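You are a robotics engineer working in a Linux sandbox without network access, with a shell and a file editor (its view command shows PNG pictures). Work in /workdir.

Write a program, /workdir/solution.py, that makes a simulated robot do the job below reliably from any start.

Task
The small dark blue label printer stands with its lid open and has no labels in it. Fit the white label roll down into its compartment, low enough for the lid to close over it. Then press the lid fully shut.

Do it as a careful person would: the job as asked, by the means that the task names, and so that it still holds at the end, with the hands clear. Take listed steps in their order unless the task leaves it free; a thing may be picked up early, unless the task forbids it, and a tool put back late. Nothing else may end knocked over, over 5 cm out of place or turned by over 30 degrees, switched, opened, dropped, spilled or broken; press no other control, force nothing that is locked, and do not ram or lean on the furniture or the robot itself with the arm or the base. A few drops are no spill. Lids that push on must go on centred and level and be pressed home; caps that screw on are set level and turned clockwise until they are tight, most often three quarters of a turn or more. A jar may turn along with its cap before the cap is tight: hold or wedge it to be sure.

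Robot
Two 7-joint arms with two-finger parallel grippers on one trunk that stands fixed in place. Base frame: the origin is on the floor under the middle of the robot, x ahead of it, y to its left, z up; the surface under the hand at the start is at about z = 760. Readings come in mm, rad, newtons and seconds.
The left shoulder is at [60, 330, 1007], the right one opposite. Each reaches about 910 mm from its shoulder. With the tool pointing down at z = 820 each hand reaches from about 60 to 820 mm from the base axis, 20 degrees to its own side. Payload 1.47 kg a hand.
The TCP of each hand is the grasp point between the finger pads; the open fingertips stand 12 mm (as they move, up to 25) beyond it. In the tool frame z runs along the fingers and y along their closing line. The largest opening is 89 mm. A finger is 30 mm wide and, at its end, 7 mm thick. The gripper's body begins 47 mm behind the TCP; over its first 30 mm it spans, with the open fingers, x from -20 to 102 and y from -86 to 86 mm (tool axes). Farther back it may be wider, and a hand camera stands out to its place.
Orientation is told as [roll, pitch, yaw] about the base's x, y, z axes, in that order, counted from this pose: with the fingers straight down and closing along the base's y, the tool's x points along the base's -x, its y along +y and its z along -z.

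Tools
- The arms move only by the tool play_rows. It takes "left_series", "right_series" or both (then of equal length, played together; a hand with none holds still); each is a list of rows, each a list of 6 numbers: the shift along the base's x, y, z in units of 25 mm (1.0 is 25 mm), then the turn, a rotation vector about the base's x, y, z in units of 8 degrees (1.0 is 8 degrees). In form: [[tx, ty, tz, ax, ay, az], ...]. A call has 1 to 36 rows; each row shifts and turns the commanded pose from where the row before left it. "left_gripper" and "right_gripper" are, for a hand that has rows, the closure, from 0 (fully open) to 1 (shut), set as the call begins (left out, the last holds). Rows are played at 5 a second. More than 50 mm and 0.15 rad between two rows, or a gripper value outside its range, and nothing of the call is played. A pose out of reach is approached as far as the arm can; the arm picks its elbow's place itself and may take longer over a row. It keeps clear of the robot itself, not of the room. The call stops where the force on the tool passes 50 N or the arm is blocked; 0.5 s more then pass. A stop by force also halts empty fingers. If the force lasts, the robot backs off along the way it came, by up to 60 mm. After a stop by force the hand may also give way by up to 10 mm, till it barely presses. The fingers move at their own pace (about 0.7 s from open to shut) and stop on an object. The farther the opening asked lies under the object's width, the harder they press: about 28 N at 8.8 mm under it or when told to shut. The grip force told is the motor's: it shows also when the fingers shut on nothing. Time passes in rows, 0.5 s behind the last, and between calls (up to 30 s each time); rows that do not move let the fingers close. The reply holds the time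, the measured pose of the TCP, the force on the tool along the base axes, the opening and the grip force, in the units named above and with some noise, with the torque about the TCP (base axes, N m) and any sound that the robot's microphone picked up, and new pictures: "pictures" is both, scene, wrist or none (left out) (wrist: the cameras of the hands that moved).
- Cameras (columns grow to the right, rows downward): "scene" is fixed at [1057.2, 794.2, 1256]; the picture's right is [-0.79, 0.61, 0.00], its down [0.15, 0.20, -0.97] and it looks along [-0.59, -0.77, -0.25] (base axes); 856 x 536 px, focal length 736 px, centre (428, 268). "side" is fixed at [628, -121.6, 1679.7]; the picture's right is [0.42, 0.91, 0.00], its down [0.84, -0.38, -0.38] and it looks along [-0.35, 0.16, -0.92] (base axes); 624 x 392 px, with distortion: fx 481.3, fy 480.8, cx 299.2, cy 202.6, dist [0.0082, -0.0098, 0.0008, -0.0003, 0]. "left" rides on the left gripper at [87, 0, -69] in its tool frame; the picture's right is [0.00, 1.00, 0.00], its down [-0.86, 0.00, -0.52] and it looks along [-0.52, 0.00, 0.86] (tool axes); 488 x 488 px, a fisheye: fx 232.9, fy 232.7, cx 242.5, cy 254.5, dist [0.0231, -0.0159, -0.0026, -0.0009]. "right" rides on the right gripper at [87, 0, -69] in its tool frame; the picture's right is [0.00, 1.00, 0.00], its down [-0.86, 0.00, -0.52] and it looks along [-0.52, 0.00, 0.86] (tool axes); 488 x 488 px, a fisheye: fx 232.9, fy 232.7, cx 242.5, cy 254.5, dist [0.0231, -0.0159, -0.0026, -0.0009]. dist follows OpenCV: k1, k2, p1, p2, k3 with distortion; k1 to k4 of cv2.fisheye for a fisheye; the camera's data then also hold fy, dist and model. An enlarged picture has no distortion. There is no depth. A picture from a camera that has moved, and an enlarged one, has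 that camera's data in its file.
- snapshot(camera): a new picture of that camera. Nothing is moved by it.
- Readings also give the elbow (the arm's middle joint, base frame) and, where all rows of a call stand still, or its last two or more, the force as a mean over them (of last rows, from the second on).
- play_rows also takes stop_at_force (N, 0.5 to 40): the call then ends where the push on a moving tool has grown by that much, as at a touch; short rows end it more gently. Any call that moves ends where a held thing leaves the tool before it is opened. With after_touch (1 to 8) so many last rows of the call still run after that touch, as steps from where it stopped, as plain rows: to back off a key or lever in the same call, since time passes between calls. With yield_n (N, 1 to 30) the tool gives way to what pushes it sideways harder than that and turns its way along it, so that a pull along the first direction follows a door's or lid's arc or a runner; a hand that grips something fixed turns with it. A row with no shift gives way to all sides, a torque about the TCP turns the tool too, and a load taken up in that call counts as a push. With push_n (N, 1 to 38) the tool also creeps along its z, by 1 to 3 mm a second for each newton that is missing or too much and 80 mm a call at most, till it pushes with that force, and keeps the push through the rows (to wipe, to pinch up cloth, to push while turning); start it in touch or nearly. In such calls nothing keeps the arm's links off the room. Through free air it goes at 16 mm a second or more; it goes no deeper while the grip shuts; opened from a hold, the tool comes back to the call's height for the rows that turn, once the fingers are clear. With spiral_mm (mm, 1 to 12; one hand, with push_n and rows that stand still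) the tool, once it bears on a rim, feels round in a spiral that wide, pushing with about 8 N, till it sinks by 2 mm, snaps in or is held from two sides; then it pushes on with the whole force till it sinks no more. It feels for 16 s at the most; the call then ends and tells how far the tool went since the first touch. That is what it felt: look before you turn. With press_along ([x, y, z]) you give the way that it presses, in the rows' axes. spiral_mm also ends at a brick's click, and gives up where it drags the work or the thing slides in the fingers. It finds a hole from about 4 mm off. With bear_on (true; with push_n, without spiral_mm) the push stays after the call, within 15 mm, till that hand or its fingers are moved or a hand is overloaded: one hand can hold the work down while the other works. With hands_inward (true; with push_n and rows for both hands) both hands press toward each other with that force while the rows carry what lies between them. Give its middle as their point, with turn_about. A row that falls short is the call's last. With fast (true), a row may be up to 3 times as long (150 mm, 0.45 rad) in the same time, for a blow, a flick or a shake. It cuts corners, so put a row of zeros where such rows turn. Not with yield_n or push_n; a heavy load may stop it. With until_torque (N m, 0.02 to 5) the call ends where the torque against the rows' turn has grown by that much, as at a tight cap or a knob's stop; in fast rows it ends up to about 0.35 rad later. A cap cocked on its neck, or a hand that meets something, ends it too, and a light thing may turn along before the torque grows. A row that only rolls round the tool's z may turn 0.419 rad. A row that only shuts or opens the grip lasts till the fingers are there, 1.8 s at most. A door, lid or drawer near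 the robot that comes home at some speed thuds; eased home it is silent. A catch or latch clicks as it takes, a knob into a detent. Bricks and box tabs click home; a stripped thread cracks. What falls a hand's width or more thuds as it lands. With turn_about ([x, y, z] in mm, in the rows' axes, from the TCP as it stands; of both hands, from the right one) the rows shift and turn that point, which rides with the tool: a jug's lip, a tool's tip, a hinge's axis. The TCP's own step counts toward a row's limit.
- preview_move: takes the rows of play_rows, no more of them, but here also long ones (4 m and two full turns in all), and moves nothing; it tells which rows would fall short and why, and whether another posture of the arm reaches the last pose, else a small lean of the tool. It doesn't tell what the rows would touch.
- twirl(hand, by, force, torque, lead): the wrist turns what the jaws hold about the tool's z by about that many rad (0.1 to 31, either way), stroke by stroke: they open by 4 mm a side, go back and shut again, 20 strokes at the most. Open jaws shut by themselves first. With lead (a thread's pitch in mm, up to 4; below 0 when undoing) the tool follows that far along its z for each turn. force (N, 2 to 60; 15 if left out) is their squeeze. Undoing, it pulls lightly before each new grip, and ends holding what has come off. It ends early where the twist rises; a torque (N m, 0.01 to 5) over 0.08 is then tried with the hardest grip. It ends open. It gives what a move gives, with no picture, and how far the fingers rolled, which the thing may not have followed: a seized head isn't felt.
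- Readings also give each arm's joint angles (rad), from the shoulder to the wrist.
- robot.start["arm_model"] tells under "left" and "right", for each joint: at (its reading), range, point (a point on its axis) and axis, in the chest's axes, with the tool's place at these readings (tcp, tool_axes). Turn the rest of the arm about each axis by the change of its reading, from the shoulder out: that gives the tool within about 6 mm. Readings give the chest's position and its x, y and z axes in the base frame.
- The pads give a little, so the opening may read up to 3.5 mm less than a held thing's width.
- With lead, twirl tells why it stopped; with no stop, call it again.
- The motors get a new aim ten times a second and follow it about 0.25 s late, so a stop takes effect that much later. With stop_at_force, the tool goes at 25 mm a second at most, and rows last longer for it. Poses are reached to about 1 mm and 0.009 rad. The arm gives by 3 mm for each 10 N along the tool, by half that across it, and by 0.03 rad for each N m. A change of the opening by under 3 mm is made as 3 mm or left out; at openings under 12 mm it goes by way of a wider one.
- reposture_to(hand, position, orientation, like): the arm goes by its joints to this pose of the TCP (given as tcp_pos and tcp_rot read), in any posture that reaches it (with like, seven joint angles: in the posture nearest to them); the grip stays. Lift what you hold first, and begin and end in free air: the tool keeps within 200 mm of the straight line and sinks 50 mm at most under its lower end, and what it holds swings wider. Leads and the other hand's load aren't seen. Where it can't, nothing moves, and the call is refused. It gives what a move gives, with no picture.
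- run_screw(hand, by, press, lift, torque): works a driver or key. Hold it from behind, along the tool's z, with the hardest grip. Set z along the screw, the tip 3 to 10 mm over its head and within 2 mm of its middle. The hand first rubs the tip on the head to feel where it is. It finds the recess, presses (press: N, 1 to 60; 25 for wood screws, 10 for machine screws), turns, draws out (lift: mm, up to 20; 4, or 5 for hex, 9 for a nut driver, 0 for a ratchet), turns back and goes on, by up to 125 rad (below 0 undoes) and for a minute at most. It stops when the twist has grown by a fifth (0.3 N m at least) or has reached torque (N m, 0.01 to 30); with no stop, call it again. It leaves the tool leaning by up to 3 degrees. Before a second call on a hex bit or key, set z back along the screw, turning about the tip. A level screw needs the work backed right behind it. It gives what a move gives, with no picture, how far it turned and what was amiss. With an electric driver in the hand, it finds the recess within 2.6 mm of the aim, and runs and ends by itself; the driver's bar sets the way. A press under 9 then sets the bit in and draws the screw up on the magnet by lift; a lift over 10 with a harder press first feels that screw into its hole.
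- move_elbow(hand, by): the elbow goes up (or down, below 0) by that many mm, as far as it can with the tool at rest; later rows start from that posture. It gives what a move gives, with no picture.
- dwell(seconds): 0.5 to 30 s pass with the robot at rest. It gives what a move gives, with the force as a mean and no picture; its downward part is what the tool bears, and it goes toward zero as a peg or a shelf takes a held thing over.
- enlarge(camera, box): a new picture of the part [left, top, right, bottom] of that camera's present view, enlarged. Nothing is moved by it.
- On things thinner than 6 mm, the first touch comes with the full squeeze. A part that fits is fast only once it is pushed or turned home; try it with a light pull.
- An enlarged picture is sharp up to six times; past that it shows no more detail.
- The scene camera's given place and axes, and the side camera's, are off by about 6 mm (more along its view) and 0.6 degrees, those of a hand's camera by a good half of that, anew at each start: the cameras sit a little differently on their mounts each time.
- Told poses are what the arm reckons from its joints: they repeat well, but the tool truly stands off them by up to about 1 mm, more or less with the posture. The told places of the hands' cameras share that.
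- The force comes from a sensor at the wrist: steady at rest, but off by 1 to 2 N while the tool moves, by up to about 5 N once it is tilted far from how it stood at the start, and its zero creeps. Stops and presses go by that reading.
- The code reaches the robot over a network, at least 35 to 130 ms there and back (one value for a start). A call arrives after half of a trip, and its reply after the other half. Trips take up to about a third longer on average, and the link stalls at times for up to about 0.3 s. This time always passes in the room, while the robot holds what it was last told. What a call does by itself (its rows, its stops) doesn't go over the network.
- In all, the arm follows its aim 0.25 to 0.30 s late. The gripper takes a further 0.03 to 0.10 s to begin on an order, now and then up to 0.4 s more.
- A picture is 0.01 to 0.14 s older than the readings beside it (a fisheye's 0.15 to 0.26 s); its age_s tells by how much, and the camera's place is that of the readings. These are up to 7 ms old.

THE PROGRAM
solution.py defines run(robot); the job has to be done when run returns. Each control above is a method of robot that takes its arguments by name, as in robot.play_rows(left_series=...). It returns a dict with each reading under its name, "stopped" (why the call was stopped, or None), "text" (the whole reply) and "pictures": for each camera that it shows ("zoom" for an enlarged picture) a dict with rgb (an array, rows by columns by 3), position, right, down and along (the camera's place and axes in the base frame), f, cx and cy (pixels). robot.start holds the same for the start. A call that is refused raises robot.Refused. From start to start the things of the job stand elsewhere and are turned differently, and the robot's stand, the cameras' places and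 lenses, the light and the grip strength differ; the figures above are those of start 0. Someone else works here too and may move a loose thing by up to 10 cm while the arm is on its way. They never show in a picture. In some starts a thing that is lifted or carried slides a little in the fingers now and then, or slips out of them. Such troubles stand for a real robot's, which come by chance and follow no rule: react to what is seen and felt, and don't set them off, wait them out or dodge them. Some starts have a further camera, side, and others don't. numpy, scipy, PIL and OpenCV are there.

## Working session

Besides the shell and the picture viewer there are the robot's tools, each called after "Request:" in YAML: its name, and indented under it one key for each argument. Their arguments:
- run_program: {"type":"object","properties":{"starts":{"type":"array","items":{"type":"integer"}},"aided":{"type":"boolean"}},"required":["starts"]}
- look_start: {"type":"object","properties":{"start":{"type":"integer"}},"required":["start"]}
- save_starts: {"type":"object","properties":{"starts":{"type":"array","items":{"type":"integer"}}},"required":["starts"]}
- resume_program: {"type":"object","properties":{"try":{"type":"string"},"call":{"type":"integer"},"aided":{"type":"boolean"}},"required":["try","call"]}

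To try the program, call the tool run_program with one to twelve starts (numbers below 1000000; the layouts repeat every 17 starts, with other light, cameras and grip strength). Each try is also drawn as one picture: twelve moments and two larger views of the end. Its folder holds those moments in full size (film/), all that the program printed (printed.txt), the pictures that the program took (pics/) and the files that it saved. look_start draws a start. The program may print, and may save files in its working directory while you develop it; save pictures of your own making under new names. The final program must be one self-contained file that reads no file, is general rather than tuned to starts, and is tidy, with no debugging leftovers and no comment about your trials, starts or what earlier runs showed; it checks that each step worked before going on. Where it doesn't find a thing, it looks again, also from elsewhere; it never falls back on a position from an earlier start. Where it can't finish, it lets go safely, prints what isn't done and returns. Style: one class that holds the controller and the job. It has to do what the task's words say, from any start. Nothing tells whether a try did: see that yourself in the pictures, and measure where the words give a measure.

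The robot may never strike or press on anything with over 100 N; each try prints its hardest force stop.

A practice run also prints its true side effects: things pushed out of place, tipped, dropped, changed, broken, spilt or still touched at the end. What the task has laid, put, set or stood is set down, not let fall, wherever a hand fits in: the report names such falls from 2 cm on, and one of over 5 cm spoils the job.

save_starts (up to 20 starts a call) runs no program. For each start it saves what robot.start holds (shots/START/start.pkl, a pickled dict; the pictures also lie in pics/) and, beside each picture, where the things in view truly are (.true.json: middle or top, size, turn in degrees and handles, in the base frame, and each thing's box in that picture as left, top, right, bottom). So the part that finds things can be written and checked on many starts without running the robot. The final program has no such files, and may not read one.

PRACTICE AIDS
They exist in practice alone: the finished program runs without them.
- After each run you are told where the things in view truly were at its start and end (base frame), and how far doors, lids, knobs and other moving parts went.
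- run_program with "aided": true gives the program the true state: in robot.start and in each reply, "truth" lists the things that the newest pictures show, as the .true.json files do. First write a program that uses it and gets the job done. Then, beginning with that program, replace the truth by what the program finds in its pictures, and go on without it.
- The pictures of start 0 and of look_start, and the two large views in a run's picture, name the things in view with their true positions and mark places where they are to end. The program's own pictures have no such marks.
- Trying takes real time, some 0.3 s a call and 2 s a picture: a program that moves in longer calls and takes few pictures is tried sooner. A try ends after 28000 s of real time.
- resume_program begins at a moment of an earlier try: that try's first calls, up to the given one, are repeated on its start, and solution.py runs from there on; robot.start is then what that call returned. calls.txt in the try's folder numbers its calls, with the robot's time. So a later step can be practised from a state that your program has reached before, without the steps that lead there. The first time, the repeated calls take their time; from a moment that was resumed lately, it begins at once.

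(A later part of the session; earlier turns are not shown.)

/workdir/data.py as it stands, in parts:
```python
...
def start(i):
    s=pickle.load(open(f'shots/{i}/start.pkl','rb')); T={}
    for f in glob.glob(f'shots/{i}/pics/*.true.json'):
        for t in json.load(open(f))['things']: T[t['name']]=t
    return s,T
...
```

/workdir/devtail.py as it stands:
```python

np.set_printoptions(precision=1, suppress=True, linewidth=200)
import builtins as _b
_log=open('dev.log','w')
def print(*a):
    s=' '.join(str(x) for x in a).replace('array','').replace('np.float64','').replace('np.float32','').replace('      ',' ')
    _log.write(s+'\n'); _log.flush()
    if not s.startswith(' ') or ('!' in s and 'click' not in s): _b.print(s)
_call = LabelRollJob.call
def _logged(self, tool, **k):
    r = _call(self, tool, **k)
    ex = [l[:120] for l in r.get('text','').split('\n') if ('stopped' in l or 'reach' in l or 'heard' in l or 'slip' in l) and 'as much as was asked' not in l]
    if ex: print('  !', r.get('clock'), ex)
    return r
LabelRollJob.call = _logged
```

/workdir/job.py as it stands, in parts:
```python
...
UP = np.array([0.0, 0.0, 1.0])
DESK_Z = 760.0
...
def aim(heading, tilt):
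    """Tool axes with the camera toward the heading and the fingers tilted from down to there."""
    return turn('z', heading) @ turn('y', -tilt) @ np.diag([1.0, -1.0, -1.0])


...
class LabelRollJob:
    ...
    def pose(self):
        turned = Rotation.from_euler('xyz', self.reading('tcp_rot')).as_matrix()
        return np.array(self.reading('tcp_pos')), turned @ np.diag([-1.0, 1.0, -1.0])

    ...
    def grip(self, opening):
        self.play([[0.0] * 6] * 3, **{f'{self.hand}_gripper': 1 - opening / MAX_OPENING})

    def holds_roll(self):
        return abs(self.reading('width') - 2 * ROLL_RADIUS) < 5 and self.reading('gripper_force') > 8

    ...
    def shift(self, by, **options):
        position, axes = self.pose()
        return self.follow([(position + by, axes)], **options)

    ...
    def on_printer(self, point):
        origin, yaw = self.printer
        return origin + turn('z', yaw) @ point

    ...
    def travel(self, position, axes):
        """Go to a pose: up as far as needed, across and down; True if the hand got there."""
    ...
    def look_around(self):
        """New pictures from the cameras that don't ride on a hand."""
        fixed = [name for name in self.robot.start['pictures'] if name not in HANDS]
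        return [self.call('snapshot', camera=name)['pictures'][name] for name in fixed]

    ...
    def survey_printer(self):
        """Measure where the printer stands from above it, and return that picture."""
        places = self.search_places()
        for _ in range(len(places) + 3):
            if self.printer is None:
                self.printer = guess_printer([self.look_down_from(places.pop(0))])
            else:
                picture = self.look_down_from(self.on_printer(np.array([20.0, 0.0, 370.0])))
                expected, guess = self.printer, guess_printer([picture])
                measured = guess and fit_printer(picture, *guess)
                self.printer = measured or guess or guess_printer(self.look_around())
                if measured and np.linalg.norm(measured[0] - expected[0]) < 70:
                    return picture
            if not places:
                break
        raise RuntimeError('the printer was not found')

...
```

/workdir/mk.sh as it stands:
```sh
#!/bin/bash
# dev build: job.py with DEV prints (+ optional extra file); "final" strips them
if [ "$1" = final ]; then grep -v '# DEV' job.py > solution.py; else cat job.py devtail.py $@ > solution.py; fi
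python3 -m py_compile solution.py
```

Request:
run_program:
  starts: [26,27,28,29,31,32,33,1034,2051,3077]

```text
start 26: the program ran to its end; ended at 84 s after 37 calls; force stops 0; side effects: none; picture: runs/011_start26/film.png
truly, at the start (base frame, mm): label roll middle [649.0, 133.0, 788.0], turned -39.0 degrees; label printer roll bay top [513.0, -30.0, 775.0], turned 90.0 degrees; label printer cover middle [427.0, -30.0, 887.0], turned to 105.0 degrees (shut 0.0, open 105.0); label printer plug middle [395.0, 110.0, 805.0], turned 90.0 degrees; label printer cord middle [431.0, 55.0, 768.0]; card scanner plug middle [395.0, -210.0, 805.0], turned 90.0 degrees; tablet dock middle [530.0, 350.0, 787.0], turned 90.0 degrees; label printer print key middle [598.0, -15.0, 823.0], slid to -0.0 (shut 0.0, open 2.0); label printer middle [598.0, -30.0, 795.0], turned 90.0 degrees; tablet dock plug middle [395.0, 480.0, 805.0], turned 90.0 degrees; copier plug middle [395.0, -380.0, 805.0], turned 90.0 degrees; tablet dock cord middle [438.0, 442.0, 767.0]
truly, at the end (base frame, mm): label roll middle [505.0, -27.0, 799.0], turned -2.0 degrees; label printer roll bay top [513.0, -30.0, 775.0], turned 90.0 degrees; label printer cover middle [512.0, -30.0, 842.0], turned to -0.0 degrees (shut 0.0, open 105.0); label printer print key middle [598.0, -15.0, 823.0], slid to -0.0 (shut 0.0, open 2.0); label printer middle [598.0, -30.0, 795.0], turned 90.0 degrees; label printer cord middle [431.0, 55.0, 768.0]; card scanner cord middle [637.0, -202.0, 764.0]; label printer plug middle [395.0, 110.0, 805.0], turned 90.0 degrees; card scanner plug middle [395.0, -210.0, 805.0], turned 90.0 degrees; copier plug middle [395.0, -380.0,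 805.0], turned 90.0 degrees; card scanner middle [903.0, -90.0, 796.0], turned 90.0 degrees; card scanner scan key middle [928.0, -88.0, 823.0], slid to -0.0 (shut 0.0, open 2.0); expired licence middle [870.0, 150.0, 760.0], turned 85.0 degrees; banded bundle of forms middle [150.0, -670.0, 992.0], turned 90.0 degrees; copier cord middle [540.0, -422.0, 767.0]; tablet dock middle [530.0, 350.0, 787.0], turned 90.0 degrees
truly, parts that move: label printer cover turns from 0 (shut) to 105 (open) degrees: 105 at the start, -0 to 105 on the way, -0 at the end; label printer print key slides from 0 (shut) to 2 (open) mm: -0 at the start, -0 to -0 on the way, -0 at the end; card scanner scan key slides from 0 (shut) to 2 (open) mm: -0 at the start, -0 to -0 on the way, -0 at the end
Done: the roll lies in its bay and the lid is latched.

start 27: the program ran to its end; ended at 86 s after 37 calls; force stops 0; side effects: none; picture: runs/011_start27/film.png
truly, at the start (base frame, mm): label roll middle [584.0, 132.0, 788.0], turned -21.0 degrees; label printer roll bay top [463.0, -30.0, 775.0], turned 90.0 degrees; label printer cover middle [377.0, -30.0, 887.0], turned to 105.0 degrees (shut 0.0, open 105.0); label printer plug middle [345.0, 110.0, 805.0], turned 90.0 degrees; card scanner plug middle [345.0, -210.0, 805.0], turned 90.0 degrees; label printer cord middle [381.0, 55.0, 768.0]; copier plug middle [345.0, -380.0, 805.0], turned 90.0 degrees; tablet dock middle [480.0, 350.0, 787.0], turned 90.0 degrees; label printer print key middle [548.0, -15.0, 823.0], slid to -0.0 (shut 0.0, open 2.0); tablet dock contact pins middle [460.0, 350.0, 774.0], slid to -0.0 (shut 0.0, open 3.0); label printer middle [548.0, -30.0, 795.0], turned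 90.0 degrees; card scanner cord middle [587.0, -202.0, 764.0]; tablet dock plug middle [345.0, 480.0, 805.0], turned 90.0 degrees; tablet dock cord middle [388.0, 442.0, 767.0]; copier cord middle [490.0, -422.0, 767.0]
truly, at the end (base frame, mm): label roll middle [462.0, -27.0, 799.0], turned 177.0 degrees; label printer roll bay top [463.0, -30.0, 775.0], turned 90.0 degrees; label printer cover middle [462.0, -30.0, 842.0], turned to -0.0 degrees (shut 0.0, open 105.0); label printer print key middle [548.0, -15.0, 823.0], slid to -0.0 (shut 0.0, open 2.0); label printer middle [548.0, -30.0, 795.0], turned 90.0 degrees; label printer cord middle [381.0, 55.0, 768.0]; card scanner cord middle [587.0, -202.0, 764.0]; label printer plug middle [345.0, 110.0, 805.0], turned 90.0 degrees; card scanner plug middle [345.0, -210.0, 805.0], turned 90.0 degrees; copier plug middle [345.0, -380.0, 805.0], turned 90.0 degrees; card scanner middle [853.0, -90.0, 796.0], turned 90.0 degrees; card scanner scan key middle [878.0, -88.0, 823.0], slid to -0.0 (shut 0.0, open 2.0); expired licence middle [820.0, 150.0, 760.0], turned 85.0 degrees; tablet dock middle [480.0, 350.0, 787.0], turned 90.0 degrees; copier cord middle [490.0, -422.0, 767.0]; tablet dock contact pins middle [460.0, 350.0, 774.0], slid to -0.0 (shut 0.0, open 3.0)
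truly, parts that move: label printer cover turns from 0 (shut) to 105 (open) degrees: 105 at the start, -0 to 105 on the way, -0 at the end; label printer print key slides from 0 (shut) to 2 (open) mm: -0 at the start, -0 to -0 on the way, -0 at the end; tablet dock contact pins slides from 0 (shut) to 3 (open) mm: -0 at the start, -0 to -0 on the way, -0 at the end; card scanner scan key slides from 0 (shut) to 2 (open) mm: -0 at the start, -0 to -0 on the way, -0 at the end
Done: the roll lies in its bay and the lid is latched.

start 28: the program ran to its end; ended at 85 s after 37 calls; force stops 0; side effects: none; picture: runs/011_start28/film.png
truly, at the start (base frame, mm): label roll middle [715.0, 85.0, 788.0], turned 143.0 degrees; label printer roll bay top [513.0, -80.0, 775.0], turned 90.0 degrees; label printer cover middle [427.0, -80.0, 887.0], turned to 105.0 degrees (shut 0.0, open 105.0); label printer plug middle [395.0, 60.0, 805.0], turned 90.0 degrees; card scanner plug middle [395.0, -260.0, 805.0], turned 90.0 degrees; label printer cord middle [431.0, 5.0, 768.0]; copier plug middle [395.0, -430.0, 805.0], turned 90.0 degrees
truly, at the end (base frame, mm): label roll middle [510.0, -76.0, 799.0], turned -179.0 degrees; label printer roll bay top [513.0, -80.0, 775.0], turned 90.0 degrees; label printer cover middle [513.0, -80.0, 842.0], turned to -0.0 degrees (shut 0.0, open 105.0); label printer print key middle [599.0, -65.0, 823.0], slid to -0.0 (shut 0.0, open 2.0); label printer middle [598.0, -80.0, 795.0], turned 90.0 degrees; label printer cord middle [432.0, 5.0, 768.0]; label printer plug middle [395.0, 60.0, 805.0], turned 90.0 degrees; card scanner cord middle [637.0, -252.0, 764.0]; card scanner plug middle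 [395.0, -260.0, 805.0], turned 90.0 degrees; copier plug middle [395.0, -430.0, 805.0], turned 90.0 degrees; card scanner middle [902.0, -140.0, 796.0], turned 90.0 degrees; card scanner scan key middle [928.0, -138.0, 823.0], slid to -0.0 (shut 0.0, open 2.0); expired licence middle [870.0, 100.0, 760.0], turned 85.0 degrees; tablet dock middle [530.0, 300.0, 787.0], turned 90.0 degrees; copier cord middle [540.0, -473.0, 767.0]; banded bundle of forms middle [150.0, -720.0, 992.0], turned 90.0 degrees
truly, parts that move: label printer cover turns from 0 (shut) to 105 (open) degrees: 105 at the start, -0 to 105 on the way, -0 at the end; label printer print key slides from 0 (shut) to 2 (open) mm: -0 at the start, -0 to -0 on the way, -0 at the end; card scanner scan key slides from 0 (shut) to 2 (open) mm: -0 at the start, -0 to -0 on the way, -0 at the end
Done: the roll lies in its bay and the lid is latched.

start 29: the program ran to its end; ended at 86 s after 37 calls; force stops 0; side effects: none; picture: runs/011_start29/film.png
truly, at the start (base frame, mm): label roll middle [794.0, 155.0, 788.0], turned -10.0 degrees; label printer roll bay top [563.0, -80.0, 775.0], turned 90.0 degrees; label printer cover middle [477.0, -80.0, 887.0], turned to 105.0 degrees (shut 0.0, open 105.0); card scanner plug middle [445.0, -260.0, 805.0], turned 90.0 degrees; label printer plug middle [445.0, 60.0, 805.0], turned 90.0 degrees; label printer cord middle [481.0, 5.0, 768.0]; label printer middle [647.0, -80.0, 795.0], turned 90.0 degrees; label printer print key middle [648.0, -65.0, 823.0], slid to -0.0 (shut 0.0, open 2.0); copier plug middle [445.0, -430.0, 805.0], turned 90.0 degrees
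truly, at the end (base frame, mm): label roll middle [559.0, -78.0, 799.0], turned 179.0 degrees; label printer roll bay top [563.0, -80.0, 775.0], turned 90.0 degrees; label printer cover middle [562.0, -80.0, 842.0], turned to -0.0 degrees (shut 0.0, open 105.0); label printer print key middle [648.0, -65.0, 823.0], slid to -0.0 (shut 0.0, open 2.0); label printer middle [647.0, -80.0, 795.0], turned 90.0 degrees; label printer cord middle [481.0, 5.0, 768.0]; label printer plug middle [445.0, 60.0, 805.0], turned 90.0 degrees; card scanner cord middle [687.0, -252.0, 764.0]; card scanner plug middle [445.0, -260.0, 805.0], turned 90.0 degrees; card scanner middle [952.0, -140.0, 796.0], turned 90.0 degrees; copier plug middle [445.0, -430.0, 805.0], turned 90.0 degrees; card scanner scan key middle [978.0, -138.0, 823.0], slid to -0.0 (shut 0.0, open 2.0); expired licence middle [920.0, 100.0, 760.0], turned 85.0 degrees; tablet dock middle [580.0, 300.0, 787.0], turned 90.0 degrees; copier cord middle [590.0, -473.0, 767.0]; banded bundle of forms middle [200.0, -720.0, 992.0], turned 90.0 degrees
truly, parts that move: label printer cover turns from 0 (shut) to 105 (open) degrees: 105 at the start, -0 to 105 on the way, -0 at the end; label printer print key slides from 0 (shut) to 2 (open) mm: -0 at the start, -0 to -0 on the way, -0 at the end; card scanner scan key slides from 0 (shut) to 2 (open) mm: -0 at the start, -0 to -0 on the way, -0 at the end
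Done: the roll lies in its bay and the lid is latched.

start 31: the program ran to its end; ended at 86 s after 37 calls; force stops 0; side effects: none; picture: runs/011_start31/film.png
truly, at the start (base frame, mm): label roll middle [602.0, 65.0, 788.0], turned -81.0 degrees; label printer roll bay top [513.0, -80.0, 775.0], turned 90.0 degrees; label printer cover middle [427.0, -80.0, 887.0], turned to 105.0 degrees (shut 0.0, open 105.0); label printer plug middle [395.0, 60.0, 805.0], turned 90.0 degrees; card scanner plug middle [395.0, -260.0, 805.0], turned 90.0 degrees; label printer cord middle [431.0, 5.0, 768.0]; tablet dock middle [530.0, 300.0, 787.0], turned 90.0 degrees; tablet dock contact pins middle [510.0, 300.0, 774.0], slid to -0.0 (shut 0.0, open 3.0); label printer middle [598.0, -80.0, 795.0], turned 90.0 degrees; label printer print key middle [598.0, -65.0, 823.0], slid to -0.0 (shut 0.0, open 2.0); tablet dock plug middle [395.0, 430.0, 805.0], turned 90.0 degrees; copier plug middle [395.0, -430.0, 805.0], turned 90.0 degrees; tablet dock cord middle [438.0, 392.0, 767.0]
truly, at the end (base frame, mm): label roll middle [508.0, -79.0, 799.0], turned -1.0 degrees; label printer roll bay top [513.0, -80.0, 775.0], turned 90.0 degrees; label printer cover middle [512.0, -80.0, 842.0], turned to -0.0 degrees (shut 0.0, open 105.0); label printer print key middle [598.0, -65.0, 823.0], slid to -0.0 (shut 0.0, open 2.0); label printer middle [598.0, -80.0, 795.0], turned 90.0 degrees; label printer cord middle [431.0, 5.0, 768.0]; card scanner cord middle [637.0, -252.0, 764.0]; label printer plug middle [395.0, 60.0, 805.0], turned 90.0 degrees; card scanner plug middle [395.0, -260.0, 805.0], turned 90.0 degrees; copier plug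 middle [395.0, -430.0, 805.0], turned 90.0 degrees; card scanner middle [903.0, -140.0, 796.0], turned 90.0 degrees; card scanner scan key middle [928.0, -138.0, 823.0], slid to -0.0 (shut 0.0, open 2.0); expired licence middle [870.0, 100.0, 760.0], turned 85.0 degrees; tablet dock middle [530.0, 300.0, 787.0], turned 90.0 degrees; tablet dock contact pins middle [510.0, 300.0, 774.0], slid to -0.0 (shut 0.0, open 3.0); copier cord middle [540.0, -472.0, 767.0]
truly, parts that move: label printer cover turns from 0 (shut) to 105 (open) degrees: 105 at the start, -0 to 105 on the way, -0 at the end; tablet dock contact pins slides from 0 (shut) to 3 (open) mm: -0 at the start, -0 to -0 on the way, -0 at the end; label printer print key slides from 0 (shut) to 2 (open) mm: -0 at the start, -0 to -0 on the way, -0 at the end; card scanner scan key slides from 0 (shut) to 2 (open) mm: -0 at the start, -0 to -0 on the way, -0 at the end
Done: the roll lies in its bay and the lid is latched.

start 32: the program ran to its end; ended at 86 s after 37 calls; force stops 0; side effects: none; picture: runs/011_start32/film.png
truly, at the start (base frame, mm): label roll middle [745.0, 73.0, 788.0], turned -107.0 degrees; label printer roll bay top [563.0, -80.0, 775.0], turned 90.0 degrees; label printer cover middle [477.0, -80.0, 887.0], turned to 105.0 degrees (shut 0.0, open 105.0); card scanner plug middle [445.0, -260.0, 805.0], turned 90.0 degrees; copier plug middle [445.0, -430.0, 805.0], turned 90.0 degrees; label printer plug middle [445.0, 60.0, 805.0], turned 90.0 degrees; label printer middle [648.0, -80.0, 795.0], turned 90.0 degrees; label printer print key middle [648.0, -65.0, 823.0], slid to -0.0 (shut 0.0, open 2.0); label printer cord middle [481.0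, 5.0, 768.0]; copier cord middle [590.0, -472.0, 767.0]; card scanner cord middle [687.0, -252.0, 764.0]
truly, at the end (base frame, mm): label roll middle [557.0, -78.0, 799.0], turned -3.0 degrees; label printer roll bay top [564.0, -80.0, 775.0], turned 90.0 degrees; label printer cover middle [563.0, -80.0, 842.0], turned to -0.0 degrees (shut 0.0, open 105.0); label printer print key middle [649.0, -65.0, 823.0], slid to -0.0 (shut 0.0, open 2.0); label printer middle [648.0, -80.0, 795.0], turned 90.0 degrees; label printer cord middle [482.0, 5.0, 768.0]; label printer plug middle [445.0, 60.0, 805.0], turned 90.0 degrees; card scanner cord middle [687.0, -252.0, 764.0]; card scanner plug middle [445.0, -260.0, 805.0], turned 90.0 degrees; card scanner middle [953.0, -140.0, 796.0], turned 90.0 degrees; card scanner scan key middle [978.0, -138.0, 823.0], slid to -0.0 (shut 0.0, open 2.0); copier plug middle [445.0, -430.0, 805.0], turned 90.0 degrees; expired licence middle [920.0, 100.0, 760.0], turned 85.0 degrees; tablet dock middle [580.0, 300.0, 787.0], turned 90.0 degrees; copier cord middle [590.0, -472.0, 767.0]; banded bundle of forms middle [200.0, -720.0, 992.0], turned 90.0 degrees
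truly, parts that move: label printer cover turns from 0 (shut) to 105 (open) degrees: 105 at the start, -0 to 105 on the way, -0 at the end; label printer print key slides from 0 (shut) to 2 (open) mm: -0 at the start, -0 to -0 on the way, -0 at the end; middle credenza top drawer slides from 0 (shut) to 503 (open) mm: 0 at the start, 0 to 0 on the way, 0 at the end; card scanner scan key slides from 0 (shut) to 2 (open) mm: -0 at the start, -0 to -0 on the way, -0 at the end
Done: the roll lies in its bay and the lid is latched.

start 33: the program ran to its end; ended at 86 s after 37 calls; force stops 0; side effects: none; picture: runs/011_start33/film.png
truly, at the start (base frame, mm): label roll middle [740.0, 101.0, 788.0], turned -128.0 degrees; label printer roll bay top [513.0, -30.0, 775.0], turned 90.0 degrees; label printer cover middle [427.0, -30.0, 887.0], turned to 105.0 degrees (shut 0.0, open 105.0); label printer plug middle [395.0, 110.0, 805.0], turned 90.0 degrees; card scanner plug middle [395.0, -210.0, 805.0], turned 90.0 degrees; label printer cord middle [431.0, 55.0, 768.0]; copier plug middle [395.0, -380.0, 805.0], turned 90.0 degrees; label printer print key middle [598.0, -15.0, 823.0], slid to -0.0 (shut 0.0, open 2.0); label printer middle [598.0, -30.0, 795.0], turned 90.0 degrees
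truly, at the end (base frame, mm): label roll middle [505.0, -27.0, 799.0], turned -3.0 degrees; label printer roll bay top [513.0, -30.0, 775.0], turned 90.0 degrees; label printer cover middle [512.0, -30.0, 842.0], turned to -0.0 degrees (shut 0.0, open 105.0); label printer print key middle [598.0, -15.0, 823.0], slid to -0.0 (shut 0.0, open 2.0); label printer middle [598.0, -30.0, 795.0], turned 90.0 degrees; label printer cord middle [431.0, 55.0, 768.0]; label printer plug middle [395.0, 110.0, 805.0], turned 90.0 degrees; card scanner cord middle [637.0, -202.0, 764.0]; card scanner plug middle [395.0, -210.0, 805.0], turned 90.0 degrees; copier plug middle [395.0, -380.0, 805.0], turned 90.0 degrees; card scanner middle [903.0, -90.0, 796.0], turned 90.0 degrees; card scanner scan key middle [928.0, -88.0, 823.0], slid to -0.0 (shut 0.0, open 2.0); banded bundle of forms middle [150.0, -670.0, 992.0], turned 90.0 degrees; expired licence middle [870.0, 150.0, 760.0], turned 85.0 degrees; tablet dock middle [530.0, 350.0, 787.0], turned 90.0 degrees; copier cord middle [540.0, -422.0, 767.0]
truly, parts that move: label printer cover turns from 0 (shut) to 105 (open) degrees: 105 at the start, -0 to 105 on the way, -0 at the end; label printer print key slides from 0 (shut) to 2 (open) mm: -0 at the start, -0 to -0 on the way, -0 at the end; card scanner scan key slides from 0 (shut) to 2 (open) mm: -0 at the start, -0 to -0 on the way, -0 at the end
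Done: the roll lies in its bay and the lid is latched.

start 1034: the program ran to its end; ended at 85 s after 37 calls; force stops 0; side effects: none; picture: runs/011_start1034/film.png
truly, at the start (base frame, mm): label roll middle [602.0, 65.0, 788.0], turned -81.0 degrees; label printer roll bay top [513.0, -80.0, 775.0], turned 90.0 degrees; label printer cover middle [427.0, -80.0, 887.0], turned to 105.0 degrees (shut 0.0, open 105.0); label printer plug middle [395.0, 60.0, 805.0], turned 90.0 degrees; label printer cord middle [431.0, 5.0, 768.0]; card scanner plug middle [395.0, -260.0, 805.0], turned 90.0 degrees; label printer print key middle [598.0, -65.0, 823.0], slid to -0.0 (shut 0.0, open 2.0); label printer middle [598.0, -80.0, 795.0], turned 90.0 degrees; copier plug middle [395.0, -430.0, 805.0], turned 90.0 degrees; tablet dock middle [530.0, 300.0, 787.0], turned 90.0 degrees; tablet dock plug middle [395.0, 430.0, 805.0], turned 90.0 degrees; tablet dock cord middle [438.0, 392.0, 767.0]
truly, at the end (base frame, mm): label roll middle [508.0, -77.0, 799.0], turned -1.0 degrees; label printer roll bay top [513.0, -80.0, 775.0], turned 90.0 degrees; label printer cover middle [512.0, -80.0, 842.0], turned to -0.0 degrees (shut 0.0, open 105.0); label printer print key middle [599.0, -65.0, 823.0], slid to -0.0 (shut 0.0, open 2.0); label printer middle [598.0, -80.0, 795.0], turned 90.0 degrees; label printer cord middle [431.0, 5.0, 768.0]; card scanner cord middle [637.0, -252.0, 764.0]; label printer plug middle [395.0, 60.0, 805.0], turned 90.0 degrees; card scanner plug middle [395.0, -260.0, 805.0], turned 90.0 degrees; copier plug middle [395.0, -430.0, 805.0], turned 90.0 degrees; card scanner middle [903.0, -140.0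, 796.0], turned 90.0 degrees; card scanner scan key middle [928.0, -138.0, 823.0], slid to -0.0 (shut 0.0, open 2.0); expired licence middle [870.0, 100.0, 760.0], turned 85.0 degrees; tablet dock middle [530.0, 300.0, 787.0], turned 90.0 degrees; copier cord middle [540.0, -472.0, 767.0]; banded bundle of forms middle [150.0, -720.0, 992.0], turned 90.0 degrees
truly, parts that move: label printer cover turns from 0 (shut) to 105 (open) degrees: 105 at the start, -0 to 105 on the way, -0 at the end; label printer print key slides from 0 (shut) to 2 (open) mm: -0 at the start, -0 to -0 on the way, -0 at the end; card scanner scan key slides from 0 (shut) to 2 (open) mm: -0 at the start, -0 to -0 on the way, -0 at the end
Done: the roll lies in its bay and the lid is latched.

start 2051: the program ran to its end; ended at 87 s after 37 calls; force stops 0; side effects: none; picture: runs/011_start2051/film.png
truly, at the start (base frame, mm): label roll middle [715.0, 85.0, 788.0], turned 143.0 degrees; label printer roll bay top [513.0, -80.0, 775.0], turned 90.0 degrees; label printer cover middle [427.0, -80.0, 887.0], turned to 105.0 degrees (shut 0.0, open 105.0); card scanner plug middle [395.0, -260.0, 805.0], turned 90.0 degrees; label printer plug middle [395.0, 60.0, 805.0], turned 90.0 degrees; copier plug middle [395.0, -430.0, 805.0], turned 90.0 degrees; label printer middle [598.0, -80.0, 795.0], turned 90.0 degrees; label printer print key middle [598.0, -65.0, 823.0], slid to -0.0 (shut 0.0, open 2.0); label printer cord middle [431.0, 5.0, 768.0]; tablet dock middle [530.0, 300.0, 787.0], turned 90.0 degrees
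truly, at the end (base frame, mm): label roll middle [508.0, -78.0, 799.0], turned 178.0 degrees; label printer roll bay top [513.0, -80.0, 775.0], turned 90.0 degrees; label printer cover middle [512.0, -80.0, 842.0], turned to -0.0 degrees (shut 0.0, open 105.0); label printer print key middle [599.0, -65.0, 823.0], slid to -0.0 (shut 0.0, open 2.0); label printer middle [598.0, -80.0, 795.0], turned 90.0 degrees; label printer cord middle [431.0, 5.0, 768.0]; card scanner cord middle [637.0, -252.0, 764.0]; label printer plug middle [395.0, 60.0, 805.0], turned 90.0 degrees; card scanner plug middle [395.0, -260.0, 805.0], turned 90.0 degrees; copier plug middle [395.0, -430.0, 805.0], turned 90.0 degrees; card scanner middle [903.0, -140.0, 796.0], turned 90.0 degrees; card scanner scan key middle [928.0, -138.0, 823.0], slid to -0.0 (shut 0.0, open 2.0); expired licence middle [870.0, 100.0, 760.0], turned 85.0 degrees; tablet dock middle [530.0, 300.0, 787.0], turned 90.0 degrees; copier cord middle [540.0, -472.0, 767.0]; banded bundle of forms middle [150.0, -720.0, 992.0], turned 90.0 degrees
truly, parts that move: label printer cover turns from 0 (shut) to 105 (open) degrees: 105 at the start, -0 to 105 on the way, -0 at the end; label printer print key slides from 0 (shut) to 2 (open) mm: -0 at the start, -0 to -0 on the way, -0 at the end; card scanner scan key slides from 0 (shut) to 2 (open) mm: -0 at the start, -0 to -0 on the way, -0 at the end
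Done: the roll lies in its bay and the lid is latched.

start 3077: the program ran to its end; ended at 89 s after 37 calls; force stops 0; side effects: none; picture: runs/011_start3077/film.png
truly, at the start (base frame, mm): label roll middle [561.0, 22.0, 788.0], turned -47.0 degrees; label printer roll bay top [513.0, -80.0, 775.0], turned 90.0 degrees; label printer cover middle [427.0, -80.0, 887.0], turned to 105.0 degrees (shut 0.0, open 105.0); label printer plug middle [395.0, 60.0, 805.0], turned 90.0 degrees; label printer cord middle [431.0, 5.0, 768.0]; card scanner plug middle [395.0, -260.0, 805.0], turned 90.0 degrees; tablet dock middle [530.0, 300.0, 787.0], turned 90.0 degrees; tablet dock contact pins middle [510.0, 300.0, 774.0], slid to -0.0 (shut 0.0, open 3.0); label printer print key middle [598.0, -65.0, 823.0], slid to -0.0 (shut 0.0, open 2.0); label printer middle [597.0, -80.0, 795.0], turned 90.0 degrees; copier plug middle [395.0, -430.0, 805.0], turned 90.0 degrees; tablet dock plug middle [395.0, 430.0, 805.0], turned 90.0 degrees; tablet dock cord middle [438.0, 392.0, 767.0]
truly, at the end (base frame, mm): label roll middle [508.0, -77.0, 799.0], turned 178.0 degrees; label printer roll bay top [513.0, -80.0, 775.0], turned 90.0 degrees; label printer cover middle [512.0, -80.0, 842.0], turned to -0.0 degrees (shut 0.0, open 105.0); label printer print key middle [599.0, -65.0, 823.0], slid to -0.0 (shut 0.0, open 2.0); label printer middle [598.0, -80.0, 795.0], turned 90.0 degrees; label printer cord middle [432.0, 5.0, 768.0]; card scanner cord middle [637.0, -252.0, 764.0]; label printer plug middle [395.0, 60.0, 805.0], turned 90.0 degrees; card scanner plug middle [395.0, -260.0, 805.0], turned 90.0 degrees; copier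 plug middle [395.0, -430.0, 805.0], turned 90.0 degrees; card scanner middle [902.0, -140.0, 796.0], turned 90.0 degrees; card scanner scan key middle [928.0, -138.0, 823.0], slid to -0.0 (shut 0.0, open 2.0); expired licence middle [870.0, 100.0, 760.0], turned 85.0 degrees; tablet dock middle [530.0, 300.0, 787.0], turned 90.0 degrees; copier cord middle [540.0, -473.0, 767.0]; tablet dock contact pins middle [510.0, 300.0, 774.0], slid to -0.0 (shut 0.0, open 3.0)
truly, parts that move: label printer cover turns from 0 (shut) to 105 (open) degrees: 105 at the start, -0 to 105 on the way, -0 at the end; tablet dock contact pins slides from 0 (shut) to 3 (open) mm: -0 at the start, -0 to -0 on the way, -0 at the end; label printer print key slides from 0 (shut) to 2 (open) mm: -0 at the start, -0 to -0 on the way, -0 at the end; card scanner scan key slides from 0 (shut) to 2 (open) mm: -0 at the start, -0 to -0 on the way, -0 at the end
Done: the roll lies in its bay and the lid is latched.
```

```bash
cd /workdir && cp job.py tmp/job_v1.py && for d in runs/011_*; do echo $d $(grep -h -E 'held|contact|lid touch' $d/dev.log 2>/dev/null | sed 's/True//; s/False//' | tr -s ' ' | cut -c1-45); done; ls runs/011_start26
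```

```text
runs/011_start1034 held [-5.8 0.2 23.8] [ 0.7 -0. -0.7] 0.22 held [-6.9 -4.2 26. ] [ 0.6 0. -0.8] 0.49 contact [-1.7 0.3 -5.8] [-0.9, -0.3, 0.4] lid touch [ 1.5 -0.5 -0.7]
runs/011_start2051 held [-5.1 0.6 24.1] [ 0.7 -0. -0.7] 0.21 held [-6.4 5. 24.3] [ 0.6 -0. -0.8] 0.51 contact [-0.7 0.1 -1.4] [-2.6, 0.8, 0.9] lid touch [ 0.8 0.4 -1.4]
runs/011_start26 held [-5.4 -0.6 24.2] [ 0.7 -0. -0.7] 0.22 held [-3.5 -2. 28.8] [ 0.6 -0. -0.8] 0.51 contact [-2. 0.8 -4. ] [-2.4, 0.6, 1.7] lid touch [ 1.2 -0.5 2.3]
runs/011_start27 held [-5.3 0.2 22.4] [ 0.7 -0. -0.7] 0.2 held [-6.3 -1.1 29.6] [ 0.6 -0. -0.8] 0.43 contact [-1.2 0.1 -4.5] [0.8, 0.3, 0.9] lid touch [ 1.6 -0.4 -3.2]
runs/011_start28 held [-5.2 0.3 22.9] [ 0.7 -0. -0.7] 0.23 held [-7.4 -4.4 26.4] [ 0.6 0. -0.8] 0.38 contact [-0.9 -0.2 -5. ] [0.0, -0.1, 0.0] lid touch [ 1.3 0. -4. ]
runs/011_start29 held [-4.5 1.6 22.3] [ 0.7 -0. -0.7] 0.18 held [-5.9 2.6 24. ] [ 0.7 -0. -0.7] 0.41 contact [ 0.1 -0.7 -3.7] [0.3, 0.3, 0.2] lid touch [ 1. -0.5 -8.2]
runs/011_start3077 held [-2.9 0.4 22.7] [ 0.7 -0. -0.8] 0.22 held [-3.6 1.3 25.3] [ 0.6 -0. -0.8] 0.53 contact [-0.7 -1. -4.7] [0.0, -0.6, 0.5] lid touch [ 1.4 -0.3 -10.7]
runs/011_start31 held [-3.9 0.2 23.3] [ 0.7 -0. -0.7] 0.19 held [-1.6 -0.3 24.6] [ 0.7 0. -0.8] 0.55 contact [-0.7 0. -3. ] [-0.4, 0.3, 0.6] lid touch [ 1. -1.3 -1.6]
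runs/011_start32 held [-5.6 -0.7 23.8] [ 0.7 -0. -0.7] 0.2 held [-2.2 -0.3 24.3] [ 0.6 -0. -0.8] 0.53 contact [-0.4 0.3 -4.5] [-2.0, 0.3, 0.1] lid touch [ 1.1 -0. 3.3]
runs/011_start33 held [-4.2 0.7 22.5] [ 0.7 -0. -0.7] 0.19 held [-2.2 3.6 22.5] [ 0.7 -0. -0.8] 0.49 contact [-0.5 0.3 -4.5] [0.1, -0.5, 0.6] lid touch [ 1.1 -1.2 -5.6]
calls.txt
dev.log
film
film.png
pics
printed.txt
solution.py
```

```bash
cd /workdir && python3 - <<'E'
s=open('job.py').read()
s=s.replace('''                if measured and np.linalg.norm(measured[0] - expected[0]) < 70:
                    return picture
''','''                if measured and np.linalg.norm(measured[0] - expected[0]) < 70:
                    # The camera judges heights no better than the desk's height is known.
                    self.printer[0][2] = (measured[0][2] + DESK_Z) / 2
                    return picture
''')
open('job.py','w').write(s)
E
cat > fault.py <<'E'

# ---- practice-only accident harness (never part of the final program)
LAYOUT={(561,22):0,(581,173):1,(824,130):2,(685,253):3,(632,190):4,(512,128):5,(671,194):6,(515,165):7,(607,152):8,(649,133):9,(584,132):10,(715,85):11,(794,155):12,(695,151):13,(602,65):14,(745,73):15,(740,101):16}
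class Fault(LabelRollJob):
    def __init__(s,robot):
        super().__init__(robot); s.T={t['name']:t for t in robot.start['truth']}
        c=s.T['label roll']['centre']; s.layout=LAYOUT[min(LAYOUT,key=lambda k:np.hypot(k[0]-c[0],k[1]-c[1]))]
        s.todo=list(SCEN.get(s.layout,[])); print('layout',s.layout,s.todo)
    def call(s,tool,**k):
        r=super().call(tool,**k)
        for t in r.get('truth',[]): s.T[t['name']]=t
        return r
    def tell(s,tag):
        s.look_around(); t=s.T['label roll']; print(tag,s.state['clock'],t['centre'],'tilt',t.get('tilt'),'yaw',t.get('yaw'))
    def follow(s,way,step=35,**k):
        if s.todo and s.todo[0][0]=='slip' and len(way)>3 and s.holds_roll():
            f=s.todo.pop(0)[1]; way=[s.pose()]+list(way)
            L=np.cumsum([0]+[np.linalg.norm(b[0]-a[0]) for a,b in zip(way,way[1:])]); i=min(np.searchsorted(L,f*L[-1]),len(way)-1)
            u=(f*L[-1]-L[i-1])/max(L[i]-L[i-1],1e-6); mid=(way[i-1][0]*(1-u)+way[i][0]*u,way[i][1])
            super().follow(way[1:i]+[mid]); print('drop at',s.pose()[0].round())
            super().follow(way[i:i+1] if u<.99 and f>.2 else [mid],**{s.hand+'_gripper':.38}); s.grip(0); s.tell('fell'); return False
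        return super().follow(way,step,**k)
    def lay_in(s,held):
        if s.todo and s.todo[0][0]=='put':
            _,x,y,z,heading,tilt=s.todo.pop(0); p=s.on_printer(np.array([x,y,z],float))
            Q=aim(heading,tilt); q=p-Q@held[0]
            s.travel(q+80*UP,Q); s.follow([(q-15*UP,Q)],step=4,stop_at_force=4); s.grip(54); s.shift(100*UP,step=20); s.tell('put'); return
        super().lay_in(held); s.tell('after lay_in')
    def find_roll(s,pictures):
        c,a=super().find_roll(pictures); print('found',s.state['clock'],c.round(),a.round(2))
        if s.todo and s.todo[0][0]=='moved': c=c+np.r_[s.todo.pop(0)[1:],0]
        return c,a
def run(robot): Fault(robot).run()
E
echo "SCEN={13:[('slip',.1)],6:[('slip',.3)],12:[('slip',.5)],9:[('slip',.7)],1:[('slip',.85)],11:[('slip',1.)]}" > tmp/scen.py; ./mk.sh fault.py tmp/scen.py
```

```text
(no output)
```

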